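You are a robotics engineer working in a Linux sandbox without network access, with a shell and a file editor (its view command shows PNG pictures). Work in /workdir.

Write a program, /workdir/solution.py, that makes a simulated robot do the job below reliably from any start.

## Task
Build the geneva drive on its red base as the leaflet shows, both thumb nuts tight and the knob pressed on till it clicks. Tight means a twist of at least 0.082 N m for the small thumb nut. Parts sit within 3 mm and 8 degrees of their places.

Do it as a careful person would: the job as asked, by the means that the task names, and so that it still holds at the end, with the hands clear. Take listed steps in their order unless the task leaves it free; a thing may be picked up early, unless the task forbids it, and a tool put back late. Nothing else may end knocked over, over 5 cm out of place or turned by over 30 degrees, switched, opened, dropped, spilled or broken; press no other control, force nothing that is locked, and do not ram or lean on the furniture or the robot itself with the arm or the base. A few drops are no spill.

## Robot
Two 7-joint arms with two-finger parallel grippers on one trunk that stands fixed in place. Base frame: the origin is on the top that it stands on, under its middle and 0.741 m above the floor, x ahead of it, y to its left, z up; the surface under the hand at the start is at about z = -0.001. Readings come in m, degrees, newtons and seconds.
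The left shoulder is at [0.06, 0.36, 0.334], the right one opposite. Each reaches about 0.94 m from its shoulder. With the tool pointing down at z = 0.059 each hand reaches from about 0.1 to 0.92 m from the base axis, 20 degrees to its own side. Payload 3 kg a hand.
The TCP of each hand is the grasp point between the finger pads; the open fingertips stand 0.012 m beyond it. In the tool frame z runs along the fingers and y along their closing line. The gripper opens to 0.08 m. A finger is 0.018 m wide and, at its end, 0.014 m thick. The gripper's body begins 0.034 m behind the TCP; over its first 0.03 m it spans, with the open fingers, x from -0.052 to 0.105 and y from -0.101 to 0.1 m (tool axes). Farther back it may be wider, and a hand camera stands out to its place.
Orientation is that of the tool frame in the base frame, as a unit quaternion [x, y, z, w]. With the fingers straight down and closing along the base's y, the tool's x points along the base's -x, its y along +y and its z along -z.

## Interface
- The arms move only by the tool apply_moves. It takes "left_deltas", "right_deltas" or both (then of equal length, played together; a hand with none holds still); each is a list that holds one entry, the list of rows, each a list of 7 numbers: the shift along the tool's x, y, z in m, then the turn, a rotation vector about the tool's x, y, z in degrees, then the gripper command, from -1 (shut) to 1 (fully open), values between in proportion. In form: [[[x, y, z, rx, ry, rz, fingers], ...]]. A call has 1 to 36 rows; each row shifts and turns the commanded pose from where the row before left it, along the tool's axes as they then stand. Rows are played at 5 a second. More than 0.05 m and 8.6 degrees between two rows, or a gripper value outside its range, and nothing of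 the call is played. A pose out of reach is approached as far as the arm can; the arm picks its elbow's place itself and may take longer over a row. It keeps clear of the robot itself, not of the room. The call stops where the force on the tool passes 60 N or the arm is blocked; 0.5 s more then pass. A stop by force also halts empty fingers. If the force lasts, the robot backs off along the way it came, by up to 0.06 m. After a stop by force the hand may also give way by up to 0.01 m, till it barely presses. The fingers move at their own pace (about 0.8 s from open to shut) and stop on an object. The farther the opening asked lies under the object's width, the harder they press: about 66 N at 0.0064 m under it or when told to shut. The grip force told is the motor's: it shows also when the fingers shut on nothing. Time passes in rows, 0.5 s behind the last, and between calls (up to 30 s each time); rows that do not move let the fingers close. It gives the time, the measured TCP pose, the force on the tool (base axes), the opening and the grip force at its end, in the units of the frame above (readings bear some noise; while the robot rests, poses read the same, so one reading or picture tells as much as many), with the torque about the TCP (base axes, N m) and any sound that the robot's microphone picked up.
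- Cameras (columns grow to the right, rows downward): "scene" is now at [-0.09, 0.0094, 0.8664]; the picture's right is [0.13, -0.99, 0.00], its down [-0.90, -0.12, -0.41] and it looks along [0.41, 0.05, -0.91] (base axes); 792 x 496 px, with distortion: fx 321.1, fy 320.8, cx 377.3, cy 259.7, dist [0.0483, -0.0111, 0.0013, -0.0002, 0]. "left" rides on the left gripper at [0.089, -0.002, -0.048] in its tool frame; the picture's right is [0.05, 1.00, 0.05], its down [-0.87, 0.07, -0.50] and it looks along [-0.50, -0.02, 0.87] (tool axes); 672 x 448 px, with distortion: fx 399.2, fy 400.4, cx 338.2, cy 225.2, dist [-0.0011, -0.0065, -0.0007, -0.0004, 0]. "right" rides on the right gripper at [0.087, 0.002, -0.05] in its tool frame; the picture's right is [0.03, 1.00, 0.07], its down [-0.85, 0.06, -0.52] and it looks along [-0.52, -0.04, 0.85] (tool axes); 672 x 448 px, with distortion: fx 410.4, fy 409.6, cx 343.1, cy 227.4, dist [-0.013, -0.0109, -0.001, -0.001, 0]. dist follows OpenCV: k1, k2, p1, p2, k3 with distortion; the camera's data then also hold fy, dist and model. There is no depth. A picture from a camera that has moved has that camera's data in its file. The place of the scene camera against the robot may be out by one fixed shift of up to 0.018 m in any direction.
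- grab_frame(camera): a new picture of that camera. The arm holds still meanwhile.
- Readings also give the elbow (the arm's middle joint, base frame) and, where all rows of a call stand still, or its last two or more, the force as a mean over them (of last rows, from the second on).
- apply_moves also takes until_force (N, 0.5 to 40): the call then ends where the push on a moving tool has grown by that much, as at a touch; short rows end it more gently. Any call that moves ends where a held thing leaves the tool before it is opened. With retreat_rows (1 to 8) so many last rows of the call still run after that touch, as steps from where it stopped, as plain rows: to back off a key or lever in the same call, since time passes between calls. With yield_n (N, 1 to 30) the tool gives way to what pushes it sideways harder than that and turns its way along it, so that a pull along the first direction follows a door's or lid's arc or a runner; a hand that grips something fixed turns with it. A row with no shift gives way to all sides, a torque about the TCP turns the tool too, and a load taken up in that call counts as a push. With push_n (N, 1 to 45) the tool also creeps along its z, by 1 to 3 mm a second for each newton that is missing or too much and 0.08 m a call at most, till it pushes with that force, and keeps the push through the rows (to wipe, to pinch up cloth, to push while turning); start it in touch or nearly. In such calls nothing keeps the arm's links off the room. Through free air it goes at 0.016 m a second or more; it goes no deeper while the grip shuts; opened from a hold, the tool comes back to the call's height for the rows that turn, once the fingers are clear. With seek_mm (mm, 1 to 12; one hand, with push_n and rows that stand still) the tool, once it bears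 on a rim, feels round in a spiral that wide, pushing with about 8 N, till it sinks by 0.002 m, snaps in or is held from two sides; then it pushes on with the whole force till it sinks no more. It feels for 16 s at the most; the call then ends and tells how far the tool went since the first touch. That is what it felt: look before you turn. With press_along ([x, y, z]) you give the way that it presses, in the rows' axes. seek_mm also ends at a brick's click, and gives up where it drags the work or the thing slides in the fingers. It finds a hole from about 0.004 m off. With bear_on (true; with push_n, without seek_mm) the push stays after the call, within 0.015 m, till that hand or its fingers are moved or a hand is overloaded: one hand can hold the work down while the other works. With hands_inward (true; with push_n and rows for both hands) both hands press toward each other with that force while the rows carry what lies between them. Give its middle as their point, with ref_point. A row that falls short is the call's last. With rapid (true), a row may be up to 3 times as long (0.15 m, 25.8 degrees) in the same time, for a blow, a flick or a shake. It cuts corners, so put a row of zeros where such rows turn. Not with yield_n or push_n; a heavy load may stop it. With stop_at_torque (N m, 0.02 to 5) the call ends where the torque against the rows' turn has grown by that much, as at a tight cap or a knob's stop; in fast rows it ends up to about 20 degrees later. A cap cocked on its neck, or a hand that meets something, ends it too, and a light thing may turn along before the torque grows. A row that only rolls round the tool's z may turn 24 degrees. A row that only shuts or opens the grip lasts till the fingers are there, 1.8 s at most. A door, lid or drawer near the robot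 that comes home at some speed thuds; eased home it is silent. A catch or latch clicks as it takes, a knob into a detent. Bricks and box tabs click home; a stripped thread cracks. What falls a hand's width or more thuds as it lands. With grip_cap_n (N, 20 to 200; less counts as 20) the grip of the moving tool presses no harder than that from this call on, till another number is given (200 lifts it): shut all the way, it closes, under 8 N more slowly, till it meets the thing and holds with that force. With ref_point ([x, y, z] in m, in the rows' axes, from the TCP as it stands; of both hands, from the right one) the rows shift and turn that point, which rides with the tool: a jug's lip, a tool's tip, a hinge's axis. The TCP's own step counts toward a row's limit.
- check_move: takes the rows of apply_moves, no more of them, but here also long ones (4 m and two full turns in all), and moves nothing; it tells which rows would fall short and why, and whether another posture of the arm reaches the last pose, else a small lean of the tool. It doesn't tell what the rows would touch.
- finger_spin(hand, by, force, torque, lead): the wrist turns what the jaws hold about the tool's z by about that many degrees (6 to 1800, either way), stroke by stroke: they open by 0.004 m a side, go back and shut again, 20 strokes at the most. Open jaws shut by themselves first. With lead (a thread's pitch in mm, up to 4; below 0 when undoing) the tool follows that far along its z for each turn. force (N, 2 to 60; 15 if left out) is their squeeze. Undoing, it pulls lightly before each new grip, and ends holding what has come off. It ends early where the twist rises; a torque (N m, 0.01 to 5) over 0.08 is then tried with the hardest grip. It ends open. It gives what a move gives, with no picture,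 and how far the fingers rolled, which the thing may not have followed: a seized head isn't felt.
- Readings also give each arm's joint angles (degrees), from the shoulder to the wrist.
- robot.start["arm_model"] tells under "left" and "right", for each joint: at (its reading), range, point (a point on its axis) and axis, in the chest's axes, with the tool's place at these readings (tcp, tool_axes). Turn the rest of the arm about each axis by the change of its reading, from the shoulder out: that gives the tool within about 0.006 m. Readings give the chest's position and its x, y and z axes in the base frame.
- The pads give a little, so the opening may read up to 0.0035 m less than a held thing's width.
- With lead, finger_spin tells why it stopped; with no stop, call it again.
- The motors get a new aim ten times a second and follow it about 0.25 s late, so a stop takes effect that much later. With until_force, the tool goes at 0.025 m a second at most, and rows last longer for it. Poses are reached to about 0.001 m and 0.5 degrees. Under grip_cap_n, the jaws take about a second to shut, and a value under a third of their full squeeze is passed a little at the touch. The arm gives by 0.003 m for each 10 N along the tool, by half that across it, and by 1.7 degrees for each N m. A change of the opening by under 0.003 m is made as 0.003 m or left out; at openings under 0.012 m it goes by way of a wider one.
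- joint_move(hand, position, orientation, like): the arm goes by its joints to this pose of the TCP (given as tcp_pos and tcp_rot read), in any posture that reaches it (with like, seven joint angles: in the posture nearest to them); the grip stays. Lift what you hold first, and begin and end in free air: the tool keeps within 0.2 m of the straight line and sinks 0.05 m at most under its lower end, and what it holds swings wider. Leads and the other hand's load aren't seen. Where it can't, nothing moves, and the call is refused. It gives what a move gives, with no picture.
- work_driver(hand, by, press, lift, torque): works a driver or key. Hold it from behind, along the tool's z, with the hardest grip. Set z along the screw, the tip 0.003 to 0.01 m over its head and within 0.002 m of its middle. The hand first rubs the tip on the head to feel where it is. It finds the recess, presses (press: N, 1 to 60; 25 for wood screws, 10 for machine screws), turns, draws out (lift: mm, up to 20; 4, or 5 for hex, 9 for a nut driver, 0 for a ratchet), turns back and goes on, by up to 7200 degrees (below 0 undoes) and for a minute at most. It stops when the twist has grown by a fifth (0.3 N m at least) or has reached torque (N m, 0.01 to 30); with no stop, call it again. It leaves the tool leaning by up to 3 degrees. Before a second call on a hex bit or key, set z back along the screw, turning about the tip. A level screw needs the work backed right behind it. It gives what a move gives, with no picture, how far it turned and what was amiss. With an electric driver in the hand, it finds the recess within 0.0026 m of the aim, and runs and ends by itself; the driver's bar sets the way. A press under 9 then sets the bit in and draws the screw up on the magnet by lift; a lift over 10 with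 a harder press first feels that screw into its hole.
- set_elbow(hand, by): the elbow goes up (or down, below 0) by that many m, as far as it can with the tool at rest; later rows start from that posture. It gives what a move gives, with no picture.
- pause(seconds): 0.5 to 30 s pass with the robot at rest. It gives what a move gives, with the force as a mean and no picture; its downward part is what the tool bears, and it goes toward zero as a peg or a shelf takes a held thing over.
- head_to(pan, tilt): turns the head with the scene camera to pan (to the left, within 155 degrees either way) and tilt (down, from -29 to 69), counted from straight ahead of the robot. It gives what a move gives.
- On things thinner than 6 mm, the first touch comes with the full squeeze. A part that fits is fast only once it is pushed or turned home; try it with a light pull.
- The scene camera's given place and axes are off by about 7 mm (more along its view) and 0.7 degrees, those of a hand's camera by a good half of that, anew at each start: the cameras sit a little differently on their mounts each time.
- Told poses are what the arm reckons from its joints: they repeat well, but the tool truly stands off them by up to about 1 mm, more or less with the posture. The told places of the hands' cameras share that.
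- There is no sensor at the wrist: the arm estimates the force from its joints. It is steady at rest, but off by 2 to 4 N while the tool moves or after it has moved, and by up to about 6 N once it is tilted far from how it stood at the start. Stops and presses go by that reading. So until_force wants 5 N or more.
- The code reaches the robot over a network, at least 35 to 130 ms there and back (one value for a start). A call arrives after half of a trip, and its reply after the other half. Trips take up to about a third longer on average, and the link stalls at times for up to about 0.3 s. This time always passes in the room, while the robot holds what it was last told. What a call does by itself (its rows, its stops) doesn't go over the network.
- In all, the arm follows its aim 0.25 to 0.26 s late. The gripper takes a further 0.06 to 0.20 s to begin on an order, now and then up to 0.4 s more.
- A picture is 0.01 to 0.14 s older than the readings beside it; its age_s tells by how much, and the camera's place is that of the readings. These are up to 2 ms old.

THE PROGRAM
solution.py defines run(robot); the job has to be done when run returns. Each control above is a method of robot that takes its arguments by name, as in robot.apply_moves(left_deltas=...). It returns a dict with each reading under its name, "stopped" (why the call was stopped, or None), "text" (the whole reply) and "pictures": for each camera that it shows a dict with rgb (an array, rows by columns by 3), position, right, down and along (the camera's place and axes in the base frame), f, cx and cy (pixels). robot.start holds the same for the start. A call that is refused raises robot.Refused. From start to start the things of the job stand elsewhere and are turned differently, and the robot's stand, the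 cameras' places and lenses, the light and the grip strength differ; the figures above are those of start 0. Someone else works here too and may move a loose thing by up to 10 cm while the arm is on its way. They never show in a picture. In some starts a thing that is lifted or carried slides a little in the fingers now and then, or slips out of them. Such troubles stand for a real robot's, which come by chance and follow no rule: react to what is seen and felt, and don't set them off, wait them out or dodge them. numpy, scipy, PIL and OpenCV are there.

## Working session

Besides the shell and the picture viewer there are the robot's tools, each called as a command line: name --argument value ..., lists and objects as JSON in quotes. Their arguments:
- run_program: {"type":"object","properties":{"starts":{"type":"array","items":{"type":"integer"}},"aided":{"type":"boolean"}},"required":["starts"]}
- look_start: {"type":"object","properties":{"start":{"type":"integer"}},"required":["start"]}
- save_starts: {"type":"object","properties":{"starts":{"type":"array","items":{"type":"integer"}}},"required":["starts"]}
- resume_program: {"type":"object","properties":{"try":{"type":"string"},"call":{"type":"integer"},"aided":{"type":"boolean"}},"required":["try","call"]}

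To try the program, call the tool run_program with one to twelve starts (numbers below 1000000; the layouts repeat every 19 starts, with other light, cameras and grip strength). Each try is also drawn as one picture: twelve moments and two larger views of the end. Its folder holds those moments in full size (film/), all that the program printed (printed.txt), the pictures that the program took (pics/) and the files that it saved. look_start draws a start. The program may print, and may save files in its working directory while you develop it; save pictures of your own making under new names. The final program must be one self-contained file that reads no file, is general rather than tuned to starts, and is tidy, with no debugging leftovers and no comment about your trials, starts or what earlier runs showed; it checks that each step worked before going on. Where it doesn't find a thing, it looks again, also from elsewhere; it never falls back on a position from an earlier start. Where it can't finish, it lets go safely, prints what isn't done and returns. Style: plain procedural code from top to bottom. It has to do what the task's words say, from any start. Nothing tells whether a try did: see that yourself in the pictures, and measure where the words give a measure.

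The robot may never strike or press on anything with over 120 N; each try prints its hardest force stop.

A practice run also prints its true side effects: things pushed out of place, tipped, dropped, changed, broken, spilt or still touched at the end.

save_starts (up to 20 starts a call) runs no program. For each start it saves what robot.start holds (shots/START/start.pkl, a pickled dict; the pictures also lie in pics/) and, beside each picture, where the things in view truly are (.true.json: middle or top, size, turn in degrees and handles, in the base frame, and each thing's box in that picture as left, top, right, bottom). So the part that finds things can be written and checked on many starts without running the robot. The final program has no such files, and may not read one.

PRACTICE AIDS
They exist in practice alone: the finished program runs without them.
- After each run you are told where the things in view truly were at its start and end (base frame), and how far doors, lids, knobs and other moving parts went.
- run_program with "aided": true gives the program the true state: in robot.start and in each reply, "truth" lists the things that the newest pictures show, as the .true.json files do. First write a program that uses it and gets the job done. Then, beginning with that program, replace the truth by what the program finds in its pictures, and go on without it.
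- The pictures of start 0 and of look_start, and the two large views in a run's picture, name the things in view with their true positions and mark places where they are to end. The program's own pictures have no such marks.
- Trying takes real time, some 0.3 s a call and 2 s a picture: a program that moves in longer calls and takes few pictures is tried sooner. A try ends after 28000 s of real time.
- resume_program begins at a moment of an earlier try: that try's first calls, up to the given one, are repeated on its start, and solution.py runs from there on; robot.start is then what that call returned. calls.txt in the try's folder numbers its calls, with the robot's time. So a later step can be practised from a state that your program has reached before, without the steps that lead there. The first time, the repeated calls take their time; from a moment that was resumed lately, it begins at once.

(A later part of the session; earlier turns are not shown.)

```bash
cd /workdir && cat src/50_arm.py
```

```text
# ---------------------------------------------------------------- the arms: postures and free room

# Each link as (offset, length, twist), from the shoulder to the wrist.
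LINKS = [(0, 0, -90), (0, 0.316, 90), (0.0825, 0, 90), (-0.0825, 0.384, -90), (0, 0, 90), (0.088, 0, 90)]
WRIST_TO_TCP = 0.207
SHOULDER = {'left': np.array([0.06, 0.36, 0.334]), 'right': np.array([0.06, -0.36, 0.334])}
JOINT_SIGN = {'left': np.array([-1, 1, -1, -1, -1, -1, -1]), 'right': np.array([1, 1, 1, -1, 1, -1, 1])}
JOINT_ZERO = np.array([0, 0, 0, 0, 0, 180, 180])
JOINT_RANGE = np.array([[-164, 164], [-99, 99], [-164, 164], [6, 174], [-164, 164], [-33, 179], [-209, 119]])
# Balls that cover an arm, as (link, x, y, z, radius); link 7 is the tool.
BALLS = np.array([
    (1, 0, 0, 0.06, 0.062), (1, 0, 0, -0.06, 0.062), (2, 0, 0, -0.2, 0.06), (2, 0, 0, -0.1, 0.06),
    (3, 0, 0, 0.05, 0.062), (3, 0, 0, -0.05, 0.062), (4, 0, 0, -0.29, 0.06), (4, 0, 0, -0.2, 0.06),
    (4, 0, 0.05, -0.1, 0.055), (4, 0, -0.05, -0.1, 0.055), (4, 0, 0.07, 0, 0.055), (4, 0, -0.07, 0, 0.055),
    (6, 0, 0, -0.04, 0.05), (6, 0, 0, 0.02, 0.05), (6, 0, 0, 0.08, 0.052),
    (7, 0, 0.08, -0.055, 0.032), (7, 0, -0.08, -0.055, 0.032), (7, 0, 0.08, -0.085, 0.032),
    (7, 0, -0.08, -0.085, 0.032), (7, -0.015, 0, -0.07, 0.047), (7, 0.085, 0, -0.06, 0.034),
    (7, 0, 0.035, -0.012, 0.024), (7, 0, -0.035, -0.012, 0.024)])
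UPPER_ARM, FROM_ELBOW, FROM_WRIST, GRIPPER = slice(0, 4), slice(4, None), slice(10, None), slice(15, None)
ARM_MARGIN, PEDESTAL_MARGIN = 0.029, 0.01  # the robot refuses to come nearer to itself
CLUTTER_HEIGHT, MODEL_HEIGHT = 0.062, 0.105
CEILING = 0.88  # with the wrist higher than this the robot may swing the elbow anywhere


def link_frames(hand, joints):
    """Position and axes of every link and, last, of the tool, for one posture or many."""
    q = np.asarray(joints, float) * JOINT_SIGN[hand] + JOINT_ZERO
    R = turn(2, q[..., 0])
    p = np.broadcast_to(SHOULDER[hand], R.shape[:-1])
    frames = [(p, R)]
    for i, (offset, reach, twist) in enumerate(LINKS, 1):
        p = p + offset * R[..., 0]
        R = R @ turn(0, twist) @ turn(2, q[..., i])
        p = p + reach * R[..., 2]
        frames.append((p, R))
    return frames + [(p + WRIST_TO_TCP * R[..., 2], R)]


def postures(hand, T):
    """All postures that reach a tool pose, in steps of the last joint."""
    q7 = np.arange(*JOINT_RANGE[6], 2.0) * JOINT_SIGN[hand][6] + JOINT_ZERO[6]
    (_, upper, _), (elbow, _, _), (_, fore, _), _, (wrist_offset, _, _) = LINKS[1:]
    R6 = T[:3, :3] @ turn(2, -q7) @ turn(0, -90)
    wrist = T[:3, 3] - WRIST_TO_TCP * T[:3, 2] - wrist_offset * R6[:, :, 0]
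    s6 = np.einsum('nij,ni->nj', R6, SHOULDER[hand] - wrist)  # the shoulder as link 6 sees it
    a, b = np.hypot(upper, elbow), np.hypot(fore, elbow)
    found = []
    with np.errstate(invalid='ignore'):
        bend = np.arccos((a * a + b * b - (s6 ** 2).sum(1)) / (2 * a * b))
        q4 = np.degrees(bend - np.arctan2(elbow, upper) - np.arctan2(elbow, fore)) - 180
        R34 = turn(0, 90) @ turn(2, q4)
        s4 = np.einsum('nij,i->nj', R34, [-elbow, 0, -upper]) - [-elbow, fore, 0]
        for side in (1, -1):
            q6 = np.degrees(np.arctan2(s6[:, 0], s6[:, 1]) + side * np.arccos(s4[:, 1] / length(s6[:, :2])))
            R56 = turn(0, 90) @ turn(2, q6)
            s5 = np.einsum('nij,nj->ni', R56, s6)
            q5 = np.degrees(np.arctan2(0, s4[:, 0]) - np.arctan2(s5[:, 1], s5[:, 0]))
            R3 = R6 @ np.swapaxes(R34 @ turn(0, -90) @ turn(2, q5) @ R56, 1, 2)
            for flip in (1, -1):
                q1 = np.degrees(np.arctan2(flip * R3[:, 1, 2], flip * R3[:, 0, 2]))
                q2 = flip * np.degrees(np.arccos(np.clip(R3[:, 2, 2], -1, 1)))
                q3 = np.degrees(np.arctan2(flip * R3[:, 2, 1], -flip * R3[:, 2, 0]))
                found.append(np.stack([q1, q2, q3, q4, q5, q6, q7], 1))
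        middle = JOINT_RANGE.mean(1)
        q = wrapped((np.concatenate(found) - JOINT_ZERO) * JOINT_SIGN[hand] - middle) + middle
        return q[((q > JOINT_RANGE[:, 0] + 2) & (q < JOINT_RANGE[:, 1] - 2)).all(1) & (q[:, 3] > 36)]


def ball_places(hand, joints):
    frames = link_frames(hand, joints)
    return np.stack([frames[int(ball[0])][0] + frames[int(ball[0])][1] @ ball[1:4] for ball in BALLS], -2)


def room_gap(points):
    """Distance of points from the walls, the leaflet, the trunk and the ceiling."""
    x, y, z = np.moveaxis(carried(inverse(world.leaflet), points), -1, 0)
    before = (z * LEAFLET_LEAN - x * LEAFLET_HEIGHT) / np.hypot(LEAFLET_LEAN, LEAFLET_HEIGHT)
    beside = np.abs(y) - LEAFLET_HALF_WIDTH
    off = np.maximum(before, z - LEAFLET_HEIGHT)
    gap = np.where((off > 0) & (beside > 0), np.hypot(off, beside), np.maximum(off, beside))
    for normal, distance in world.walls:
        gap = np.minimum(gap, distance - points @ normal)
    return np.min([gap, length(points[..., :2]) - 0.06, CEILING - points[..., 2]], 0)


def pedestal_gap(points):
    """Distance of points from the columns under the two shoulders."""
    radius = np.interp(points[..., 2], [0.13, 0.22, 0.4, 0.6], [0.085, 0.07, 0.07, -0.1])
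    return np.minimum(*[length(points[..., :2] - SHOULDER[hand][:2]) for hand in HANDS]) - radius


def headroom(balls, radii):
    """How far balls are above the height of the loose parts and of the model."""
    low = balls[..., 2] - radii - world.table
    aside = length(balls[..., :2] - world.base[:2, 3]) - radii - 0.1
    return np.minimum(low - CLUTTER_HEIGHT, np.maximum(low - MODEL_HEIGHT, aside))


def load_of(hand):
    """Points of the part that a hand holds, in its tool frame; the TCP alone if it is empty."""
    held = world.held
    return carried(held.pose, held.shape.corners[::6]) if held and held.hand == hand else np.zeros((1, 3))


def arm_gaps(hand, joints, other_joints, travelling):
    """Distances of an arm from the room, the robot and the parts, for many postures.

    Only a travelling hand has to keep above the parts, and so has its load.
    """
    balls, radii = ball_places(hand, joints), BALLS[:, 4]
    others = ball_places(other_hand(hand), other_joints)
    outer, outer_radii, wide = balls[:, FROM_WRIST], radii[FROM_WRIST], radii + ARM_MARGIN
    gaps = [
        (room_gap(balls[:, FROM_ELBOW]) - radii[FROM_ELBOW]).min(1),
        (pedestal_gap(outer) - outer_radii).min(1) - PEDESTAL_MARGIN,
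        (length(outer[:, :, None] - balls[:, None, UPPER_ARM]) - outer_radii[:, None] - wide[UPPER_ARM]).min((1, 2)),
        (length(balls[:, FROM_ELBOW, None] - others) - radii[FROM_ELBOW, None] - wide).min((1, 2)),
        headroom(balls, radii)[:, :None if travelling else GRIPPER.start].min(1) + 0.012]
    if travelling:
        p, R = link_frames(hand, joints)[-1]
        load = p[:, None] + load_of(hand) @ np.swapaxes(R, 1, 2)
        gaps.append(np.min([headroom(load, 0.01) + 0.022, room_gap(load), pedestal_gap(load)], (0, 2)))
    return np.array(gaps)


def best_posture(hand, T, near, pull=0.01, travelling=False, roll=0):
    """The easiest free posture for a tool pose and what it costs, or (None, inf).

    From that posture the last joint can roll the tool on by so many degrees.
    """
    rolled = np.r_[np.zeros(6), roll * JOINT_SIGN[hand][6]]
    q = postures(hand, T)
    spare = np.min([np.minimum(v - JOINT_RANGE[:, 0], JOINT_RANGE[:, 1] - v) for v in (q, q + rolled)], 0)
    cost = (np.clip([25, 20, 25, 10, 25, 25, 30] - spare, 0, None) ** 2).sum(1) / 150
    cost += np.clip(65 - q[:, 3], 0, None) ** 2 / 300 + np.abs(q[:, 2]) / 80 + (q[:, 4] / 90) ** 2
    cost += pull * length(q - near) + np.where(spare[:, 6] > 2, 0, np.inf)
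    for failed in world.failed_postures[hand]:
        cost += np.clip(40 - length(q - failed), 0, None) / 4
    order = np.argsort(cost)[:90]
    for some in (order[:6], order[6::2]):
        if len(some):
            gap = np.min([arm_gaps(hand, q[some] + share * rolled, world.parked[other_hand(hand)], travelling)
                          for share in np.linspace(0, 1, roll // 30 + 1)], (0, 1))
            total = np.where(gap > 0.01, cost[some] + np.clip(0.025 - gap, 0, None) * 130, np.inf)
            if np.isfinite(total.min()):
                return q[some][total.argmin()], total.min()
    return None, np.inf


def parking_postures(hand):
    """Postures high up and folded back, out of the other arm's way and clear of the walls; the best first."""
    q = np.array([[swing, lean, 0, bend, 0, 180 - lean - bend, swing - 45] for swing in range(-30, 31, 10)
                  for lean, bend in ((-25, 120), (-25, 135), (-40, 120), (-40, 135), (-55, 135), (-55, 150))], float)
    balls = ball_places(hand, q)
    gap = (room_gap(balls[:, FROM_ELBOW]) - BALLS[FROM_ELBOW, 4]).min(1)
    tcp = balls[:, -2:].mean(1)
    return q[np.argsort(-20 * np.minimum(gap, 0.05) - np.abs(tcp[:, 1]) - 2 * np.minimum(tcp[:, 2], 0.52))]


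def way_to(hand, goal, detour):
    """Postures through which the arm gets to the goal without touching anything."""
    start, other = joints_of(hand), joints_of(other_hand(hand))
    needed = np.minimum([0.025, 0.01, 0.01, 0.01, 0.01, 0.01], arm_gaps(hand, np.array([start, goal]), other, True).min(1) - 0.002)

    def free(a, b):
        steps = np.linspace(a, b, int(np.abs(b - a).max() / 3) + 3)
        return (arm_gaps(hand, steps, other, True).min(1) >= needed).all()

    if not detour and free(start, goal):
        return [goal]
    for spread in (5, 10, 20, 35, 50):
        for _ in range(60):
            swerve = world.random.normal(0, spread, 7) * [1, 1, 1, 1, 1, 1, 0.5]
            stops = [np.clip(start + share * (goal - start) + swerve, JOINT_RANGE[:, 0] + 5, JOINT_RANGE[:, 1] - 5)
                     for share in (0.15, 0.85)]
            if free(start, stops[0]) and free(stops[1], goal) and free(*stops):
                return stops + [goal]
    raise Trouble(f'the {hand} arm finds no free way')


def clear_above(T, load):
    """The tool pose straight above T from which the hand can travel with these points as its load."""
    room = min(headroom(carried(T, BALLS[GRIPPER, 1:4]), BALLS[GRIPPER, 4] + 0.012).min(),
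               headroom(carried(T, load), 0.02).min() + 0.008)
    return T if room > -MM else clear_above(shifted(T, -room * UP), load)


# ---------------------------------------------------------------- the arms: moving and looking

def other_hand(hand):
    return 'right' if hand == 'left' else 'left'


def command(name, **arguments):
    """Calls one of the robot's controls and keeps its readings."""
    try:
        world.reading = getattr(world.robot, name)(**arguments)
    except world.robot.Refused as refusal:
        raise Trouble(f'{name} was refused: {refusal}') from None
    world.heard |= any(sound in str(world.reading.get('heard')) for sound in ('snap', 'click'))
    held = world.held
    if held and gap_of(held.hand) < 0.4 * held.width:
        world.held, world.last_seen = None, tool_of(held.hand)[:3, 3]
        world.aim[held.hand] = tool_of(held.hand)
        raise Slipped(f'the {held.kind} slipped out of the fingers')
    return world.reading


def joints_of(hand):
    return np.array(world.reading[hand + '_joint angles'])


def tool_of(hand):
    return pose(world.reading[hand + '_tcp_pos'], Rotation.from_quat(world.reading[hand + '_tcp_rot']).as_matrix())


def gap_of(hand):
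    return world.reading[hand + '_finger_gap']


def pointing_down(yaw, tilt=0.0):
    """Tool axes with the camera behind the hand as seen along yaw; a positive tilt raises the camera."""
    return turn(2, yaw) @ turn(1, 180 + tilt)


def play(hand, rows, **options):
    """Plays rows of shifts and turns with the opening that the fingers were last given."""
    fingers = float(np.clip(world.opening[hand] / 0.04 - 1, -1, 1))
    return command('apply_moves', **{hand + '_deltas': [[[*map(float, row), fingers] for row in rows]]}, **options)


def go_straight(hand, T, step=0.03, **options):
    """Moves the tool in a line. Tells whether it got there without being stopped."""
    start = world.aim[hand]
    shift, twist = T[:3, 3] - start[:3, 3], rotation_vector(start[:3, :3].T @ T[:3, :3])
    count = min(36, int(max(length(shift) / step, np.degrees(length(twist)) / 7)) + 1)
    rows = [[*(shift / count) @ (start @ nudge(np.r_[0, 0, 0, twist * i / count]))[:3, :3], *np.degrees(twist) / count]
            for i in range(count)]
    stopped = play(hand, rows, **options)['stopped']
    share = np.clip((tool_of(hand)[:3, 3] - start[:3, 3]) @ shift / max(shift @ shift, 1e-9), 0, 1) if stopped else 1
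    world.aim[hand] = shifted(start @ nudge(np.r_[0, 0, 0, twist * share]), shift * share)
    if 'measured one' in world.reading['text'] or length(world.aim[hand][:3, 3] - tool_of(hand)[:3, 3]) > 0.008:
        world.aim[hand] = tool_of(hand)
        return False
    return not stopped


def set_fingers(hand, opening):
    world.opening[hand] = opening
    play(hand, np.zeros((2, 6)))


def rise(hand):
    """Lifts the tool straight up till it and its load are clear of all parts."""
    T = clear_above(world.aim[hand], load_of(hand))
    if T[2, 3] - world.aim[hand][2, 3] > 0.014:
        go_straight(hand, T, step=0.015)


def follow(hand, stops):
    """Moves the arm by its joints through postures, in legs short enough to stay on the checked way."""
    for stop in stops:
        start = joints_of(hand)
        legs = int((np.abs(stop - start) / [70, 50, 70, 50, 50, 50, 400]).max()) + 1
        for q in np.linspace(start, stop, legs + 1)[1:]:
            p, R = link_frames(hand, q)[-1]
            reply = command('joint_move', hand=hand, position=p.tolist(), like=q.tolist(),
                            orientation=Rotation.from_matrix(R).as_quat().tolist())
            world.aim[hand] = tool_of(hand) if reply['stopped'] else pose(p, R)
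            if reply['stopped']:
                raise Trouble(f"the {hand} arm was stopped: {reply['stopped']}")


def travel(hand, goal):
    """Takes the arm to a posture in free air, by another way if one fails. Tells whether it got there."""
    rise(hand)
    for attempt in range(4):
        try:
            follow(hand, way_to(hand, goal, detour=attempt > 0))
            return True
        except Slipped:
            raise
        except Trouble as trouble:
            print(trouble)
    world.failed_postures[hand].append(goal)
    return False


def is_parked(hand):
    return length(tool_of(hand)[:3, 3] - link_frames(hand, world.parked[hand])[-1][0]) < 0.02


def park(hand):
    if is_parked(hand) or travel(hand, world.parked[hand]):
        return
    for posture in parking_postures(hand)[1:6]:
        if travel(hand, posture):
            world.parked[hand] = posture
            return
    raise Trouble(f'the {hand} arm cannot be parked')


def go_to(hand, posture):
    """Parks the other arm and brings this one to a posture."""
    park(other_hand(hand))
    if not travel(hand, posture):
        raise Trouble(f'the {hand} arm does not get there')


def look(hand):
    """A new view from a hand's camera, with the camera's place corrected."""
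    view = make_view(world.robot.grab_frame(camera=hand)['pictures'][hand])
    view.hand, view.gap = hand, gap_of(hand)
    view.tool = view.told @ inverse(world.mount[hand])
    view.pose = view.told @ world.mount_error[hand]
    return view


def viewing_pose(hand, target, distance, R):
    """Tool pose with these axes at which the target is in the middle of the picture."""
    camera = world.mount[hand] @ world.mount_error[hand]
    return pose(target - R @ (camera[:3, 3] + distance * camera[:3, 2]), R)


def view_of(target, distance, tilts, hands=HANDS, yaws=range(0, 360, 20), unlike=None):
    """Looks at a target from the easiest posture, preferring the first tilts; from farther off if need be.

    With unlike, it looks from another direction than that view. Gives None if no camera gets there.
    """
    choices = []
    trials = sorted((1.5 * rank + 40 * more, tilt, distance + more)
                    for rank, tilt in enumerate(tilts) for more in (0, 0.05, 0.1))
    for penalty, tilt, away in trials:
        if choices and min(choice[0] for choice in choices) < penalty + 1.5:
            break
        for hand in hands:
            for yaw in yaws:
                T = viewing_pose(hand, target, away, pointing_down(yaw, tilt))
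                sight = np.linspace((T @ world.mount[hand])[:3, 3], target, 8, endpoint=False)
                same = unlike and angle_between(sight[0] - target, unlike.pose[:3, 3] - target) < 22
                if not same and min(pedestal_gap(sight).min(), room_gap(sight).min()) > 0:
                    posture, cost = best_posture(hand, T, joints_of(hand), travelling=True)
                    if posture is not None:
                        choices.append((cost + penalty + (not is_parked(other_hand(hand))), hand, posture))
    for _, hand, posture in sorted(choices, key=lambda choice: choice[0])[:6:2]:
        park(other_hand(hand))
        if travel(hand, posture):
            return look(hand)
    return None
```

```bash
cd /workdir && cat src/60_calib.py src/62_model.py src/30_fit.py
```

```text
# ---------------------------------------------------------------- measuring the base and the hands' cameras

def base_in(view):
    """Rough pose of the base from its red patch, of which a sheen may hide a part; or None."""
    grid = level_grid(*[np.arange(c - 0.24, c + 0.24, 0.002) for c in world.base[:2, 3]], world.table + 0.014)
    pixels = project(view, grid)
    hue = sample(hue_of(view.tone), pixels)
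    shown = in_picture(view, pixels) & (room_gap(grid) > 0)
    hue -= np.median(hue[shown], 0)
    red = ndimage.binary_opening(shown & (hue[..., 0] > 0.16) & (hue[..., 0] > hue[..., 1]), iterations=3)
    return next((rectangle_pose(grid[patch]) for patch in patches(red, 2000)), None)


def fit_base(view, rough):
    """The base's pose on the table, its size against the known one and the share of its edges that show."""
    shape, eye = world.shapes['base'], view.pose[:3, 3]
    rough = rough @ spin(90 * round(heading((inverse(rough) @ world.base)[:, 0]) / 90))
    fits = [refine(shape, rough @ pose([x, y, 0]), [view], freedom(0.01, 0.012, swing=6), (24, 16, 12, 8, 5, 3, 2))
            for x in (-0.025, 0, 0.025) for y in (-0.015, 0, 0.015)]
    T = max(fits, key=lambda T: agreement(shape, T, [view]))
    size = (eye[2] - world.table) / (eye[2] - T[2, 3])
    return pose(eye + size * (T[:3, 3] - eye), T[:3, :3]), size, agreement(shape, T, [view])


def find_base(hand):
    """Looks for the base round its last known place and notes where it is. Gives that view and the size in it."""
    outward = heading(world.base[:3, 3] - SHOULDER[hand])
    for distance, yaws in ((0.3, [-80, 80]), (0.38, [-40, 0, 40]), (0.33, [-120, -60, 60, 120])):
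        view = view_of(world.base[:3, 3], distance, (25, 10, 0), [hand], outward + np.array(yaws))
        rough = base_in(view) if view else None
        if rough is not None:
            T, size, share = fit_base(view, rough)
            if share > 0.25 and abs(size - 1) < 0.17:
                world.base = T
                return view, size
    raise Trouble('the base is not found')


def base_views(hand, first):
    """Views of the base from several sides."""
    outward = heading(world.base[:3, 3] - SHOULDER[hand])
    side = np.sign(wrapped(heading(-first.tool[:3, 0]) - outward))
    views = [view_of(carried(world.base, [0, 0, 0.02]), 0.19, (tilt, 10), [hand], outward + side * (yaw + np.array([0, 15])))
             for yaw, tilt in ((70, -10), (0, 35), (-10, 0), (-95, 0))]
    return [first] + [view for view in views if view]


def median_hue(views, points):
    hues = []
    for view in views:
        pixels = project(view, points)
        hues.append(sample(hue_of(view.tone), pixels[None])[0, in_picture(view, pixels)])
    return np.median(np.concatenate(hues), 0)


def measure_colours(views):
    """Notes each hand camera's colour cast, from the bare table round the base, and the base's red in it."""
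    grid = level_grid(*[np.arange(c - 0.15, c + 0.15, 0.01) for c in world.base[:2, 3]], world.table)
    bare = (room_gap(grid) > 0.01) & (pedestal_gap(grid) > 0.07) & (slab_gaps(grid).min(0) > 0.02)
    plate = grid[slab_gaps(grid)[-1] < -0.01] + sized(14) * UP
    world.grey, world.red = {}, {}
    for hand in HANDS:
        own = [view for view in views if view.hand == hand]
        world.grey[hand] = median_hue(own, grid[bare]) - world.wood
        world.red[hand] = median_hue(own, plate) - world.grey[hand]


def fit_base_and_cameras(views, start, size):
    """Fits the base's pose and size and the true places of both hand cameras together."""
    shape = make_shapes(size)['base']

    # The numbers: height and size, then for each hand the base's x, y and turn and the camera's shift and turn.
    def place(numbers, view):
        own = numbers[2:].reshape(2, 9)[HANDS.index(view.hand)]
        view.pose = view.told @ nudge(own[3:])
        T = shifted(start, [*own[:2], numbers[0]]) @ spin(np.degrees(own[2]))
        return [(shape, T @ np.diag([1 + numbers[1]] * 3 + [1]))]

    spreads = [0.01, 0.03] + 2 * ([0.01, 0.01, 0.1] + [0.004] * 3 + [0.008] * 3)
    numbers = adjust(views, place, spreads, (24, 24, 24, 16, 16, 12, 8, 6, 4, 3, 2, 2))
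    each = numbers[2:].reshape(2, 9)
    x, y, yaw = each[:, :3].mean(0)
    return SimpleNamespace(
        base=shifted(start, [x, y, numbers[0]]) @ spin(np.degrees(yaw)), scale=size * (1 + numbers[1]),
        mount_error={hand: nudge(own[3:]) for hand, own in zip(HANDS, each)},
        shares=[agreement(*place(numbers, view)[0], [view]) for view in views])


def measure_base():
    """Finds the base, which way round it stands, the table's height, the parts' size and the cameras' errors."""
    views, sizes = [], []
    for hand in HANDS:
        first, size = find_base(hand)
        views += base_views(hand, first)
        sizes.append(size)
    fit = max((fit_base_and_cameras(views, world.base @ spin(yaw), np.mean(sizes)) for yaw in (0, 180)),
              key=lambda fit: sum(fit.shares))
    good = [view.hand for view, share in zip(views, fit.shares) if share > 0.35]
    if min(good.count(hand) for hand in HANDS) < 3 or len(good) < len(views) - 2:
        raise Trouble('the views of the base do not agree')
    world.base, world.table, world.mount_error = fit.base, fit.base[2, 3], fit.mount_error
    world.scale, world.shapes = fit.scale, make_shapes(fit.scale)
    for view in views:
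        view.pose = view.told @ world.mount_error[view.hand]
    measure_colours(views)
# ---------------------------------------------------------------- the model as far as it is built

# The leaflet's steps in their order: the part, its seat on the base (mm), its turn there, the height at which
# it first meets what it goes on, and whether it goes round with the drive arm.
STEPS = [SimpleNamespace(kind=kind, seat=np.array(seat), yaw=yaw, entry=entry, driven=driven)
         for kind, seat, yaw, entry, driven in (
             ('short collar', (-POST_X, 0, 14), 0, TALL_POST, False),
             ('tall collar', (POST_X, 0, 14), 0, SHORT_POST, False),
             ('drive arm', (-POST_X, 0, 26), 90, TALL_POST, True),
             ('drive pin', (-POST_X, 48, 27), 0, 36, True),
             ('lock cam', (-POST_X, 0, 36), 90, TALL_POST, True),
             ('star wheel', (POST_X, 0, 37), 0, SHORT_POST, False),
             ('crank', (-POST_X, 0, 58), 90, TALL_POST, True),
             ('nut', (-POST_X, 0, 68.5), 0, TALL_POST, False),
             ('nut', (POST_X, 0, 57.5), 0, SHORT_POST, False),
             ('knob', (-POST_X, -42, 68), 0, 78, True))]
HOSTS = {'drive pin': STEPS[2], 'knob': STEPS[6]}


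def sized(millimetres):
    """Metres, at this start's size of the parts."""
    return np.asarray(millimetres) * world.scale * MM


def seat_of(step, base, drive):
    """Pose of a step's part on a base whose drive arm is turned by so much from its place."""
    axle = pose(sized([-POST_X, 0, 0]))
    return base @ axle @ spin(drive * step.driven) @ inverse(axle) @ pose(sized(step.seat), turn(2, step.yaw))


def model_things(base, drive):
    """Shape and pose of the base and of all that is mounted on it."""
    return [(world.shapes['base'], base)] + [(world.shapes[step.kind], seat_of(step, base, drive)) for step in world.built]


def fixed_things():
    return model_things(world.base, world.drive) + [(world.shapes['board'], board) for board in world.boards]


def sight_model(view, in_front=()):
    """Notes where the base and its drive arm stand now, and gives the base's pose just as this view shows it."""
    start, drive = world.base, world.drive

    def place(numbers, _):
        view.others = model_things(start @ nudge(numbers), drive + np.degrees(numbers[6])) + list(in_front)
        return view.others[:1 + len(world.built)]

    for slide, swing, reaches in ((0.0015, 1, (8, 6, 4, 3, 2, 2)), (0.006, 4, (30, 24, 16, 12, 8, 6, 4, 3, 2, 2))):
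        numbers = adjust([view], place, np.r_[freedom(slide, 0.0006, 0.15, swing), 0.06 * swing], reaches)
        confirmed, expected = sum(support(shape, T, view) for shape, T in place(numbers, view))
        if confirmed > 0.3 * expected + 30:
            seen = start @ nudge(numbers)
            world.base = pose([*seen[:2, 3], world.table], turn(2, heading(seen[:, 0])))
            world.drive = drive + np.degrees(numbers[6])
            return seen
    world.base_lost = True
    raise Trouble('the model is not where it was')
# ---------------------------------------------------------------- fitting shapes to pictures

def drawn_edges(shape, T, view, index):
    """Pixels of edge points, the unit normals there and the pixel length that each stands for."""
    points = carried(T, shape.points[index])
    pixels = project(view, points)
    along = project(view, points + shape.directions[index] @ T[:3, :3].T * shape.spacing) - pixels
    return pixels, unit(along[:, ::-1] * [1, -1]), length(along)


def slopes_of(view):
    """Change of the three colours per pixel, to the right and downward."""
    if not hasattr(view, 'slopes'):
        mix = np.float32([[0.33, 0.34, 0.33], [1.2, -1.2, 0], [0.4, 0.4, -0.8]])
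        smooth = cv2.GaussianBlur(view.rgb, (0, 0), 0.8) @ mix.T
        view.slopes = [cv2.Sobel(smooth, -1, 1 - k, k, scale=1 / 8) for k in (0, 1)]
        view.brightness = cv2.blur(smooth[..., 0], (7, 7))
        view.grain = max(0.25, float(np.median(length(view.slopes[0][::4, ::4]))))
    return view.slopes


def nearest_lines(view, pixels, normals, reach):
    """How far along each normal the likeliest line in the picture lies, and how clear it is (0 to 1)."""
    step = 0.5 if reach < 5 else 1.0
    offsets = np.arange(-np.ceil(reach / step) - 1, np.ceil(reach / step) + 2) * step
    spots = pixels[:, None] + normals[:, None] * offsets[:, None]
    du, dv = (sample(slope, spots) for slope in slopes_of(view))
    nu, nv = np.float32(normals.T[:, :, None, None])
    across, along = length(du * nu + dv * nv), length(du * nv - dv * nu)[:, 1:-1]
    before, here, after = across[:, :-2], across[:, 1:-1], across[:, 2:]
    faint = 1.5 * view.grain + 0.015 * sample(view.brightness, pixels[:, None])
    clear = here ** 2 / (here ** 2 + faint ** 2 + 6 * along ** 2) * ((here >= before) & (here > after))
    rank = clear * (here / faint) ** 0.25 * np.exp(-(offsets[1:-1] / reach) ** 2)
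    best = np.arange(len(pixels)), rank.argmax(1)
    fine = (after[best] - before[best]) / np.maximum(2 * (2 * here[best] - before[best] - after[best]), 1e-6)
    return offsets[1:-1][best[1]] + np.clip(fine, -0.5, 0.5) * step, clear[best]


def matches(shape, T, view, reach):
    """Edge points of a shape at T, each with the line in the view that it should lie on."""
    index = seen_edges(shape, T, view)
    pixels, normals, spans = drawn_edges(shape, T, view, index)
    points = carried(T, shape.points[index])
    keep = in_picture(view, pixels, 3) & ~behind_fingers(view, points)
    for other, place in view.others:
        back = inverse(place)
        apart = length(carried(back @ T, shape.middle) - other.middle) - shape.radius - other.radius
        if other is not shape and apart < 0.03:
            keep[keep] = ~hidden_by(other, carried(back, points[keep] + MM * UP), carried(back, view.pose[:3, 3]))
    if not keep.any():
        keep[:1], spans = True, 0 * spans
    offsets, clear = nearest_lines(view, pixels[keep], normals[keep], reach)
    return SimpleNamespace(points=shape.points[index[keep]], normals=normals[keep], offsets=offsets, clear=clear,
                           targets=pixels[keep] + normals[keep] * offsets[:, None], spans=spans[keep])


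def behind_fingers(view, points):
    """Which points the fingers of the camera's own hand hide."""
    points = carried(inverse(view.tool), points)
    toward = carried(inverse(view.tool), view.pose[:3, 3]) - points
    share = (np.linspace(-0.0105, 0.0105, 6) - points[:, :1]) / np.maximum(toward[:, :1], 1e-6)
    y, z = (points[:, k:k + 1] + share * toward[:, k:k + 1] for k in (1, 2))
    out = np.abs(y) - view.gap / 2
    return ((share > -0.03) & (z < 0.0135) & (out > -0.001 + np.clip(-z - 0.01, 0, 0.012))
            & (out < 0.016 + np.clip(-z - 0.005, 0, 0.013))).any(1)


def misses(found, T, view):
    return ((project(view, carried(T, found.points)) - found.targets) * found.normals).sum(1)


def adjust(views, place, spreads, reaches):
    """Finds the numbers for which the shapes and poses from place(numbers, view) lie on the views' lines.

    The numbers start at zero and are expected to stay within about their spreads.
    """
    spreads = np.asarray(spreads, float)
    numbers = np.zeros(len(spreads))
    for reach in reaches:
        found = [[matches(shape, T, view, reach) for shape, T in place(numbers, view)] for view in views]

        def errors(values):
            return np.concatenate([misses(f, T, view) for view, some in zip(views, found)
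                                   for f, (_, T) in zip(some, place(values, view))])

        error = errors(numbers)
        slope = np.stack([(errors(numbers + step) - error) / 1e-5 for step in np.eye(len(spreads)) * 1e-5], 1)
        trust = np.concatenate([f.clear ** 2 * f.spans / 10 for some in found for f in some])
        change = np.zeros(len(spreads))
        for width in (0.6, 0.4, 0.3):
            weight = trust / (1 + ((error + slope @ change) / (width * reach)) ** 2) ** 2 / (0.3 * reach) ** 2
            change = -np.linalg.solve(slope.T * weight @ slope + np.diag(spreads ** -2),
                                      slope.T @ (weight * error) + numbers / spreads ** 2)
        numbers = numbers + change
    return numbers


def support(shape, T, view):
    """Pixel length of the shape's edges that lie on lines of the view, and of all that should show.

    Edges count in full only if they are confirmed in every direction, so one straight line proves nothing.
    """
    found = matches(shape, T, view, 2)
    good = found.clear * np.exp(-(found.offsets / 1.3) ** 2)
    confirmed, expected = (np.linalg.det(found.normals.T * (found.spans * w) @ found.normals) for w in (good, 1))
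    return np.array([np.sqrt(max(confirmed, 0) / max(expected, 1)), 1]) * found.spans.sum()


def agreement(shape, T, views):
    """The share of a shape's edges that the views confirm."""
    confirmed, expected = sum(support(shape, T, view) for view in views)
    return confirmed / (expected + 10)


def freedom(slide=0.0, rise=0.0, tip=0.0, swing=0.0):
    """Spreads for a fit: level and upward in metres, tipping and swinging round in degrees."""
    return np.r_[slide, slide, rise, np.radians([tip, tip, swing])] + 1e-6


def refine(shape, T, views, spreads, reaches=(6, 4, 3, 2, 2), frame=None):
    """The pose near T that fits the views best. Spreads count in a frame, by default a level one at its middle."""
    frame = pose(carried(T, shape.middle)) if frame is None else frame
    within = inverse(frame) @ T
    numbers = adjust(views, lambda step, _: [(shape, frame @ nudge(step) @ within)], spreads, reaches)
    return frame @ nudge(numbers) @ within
```

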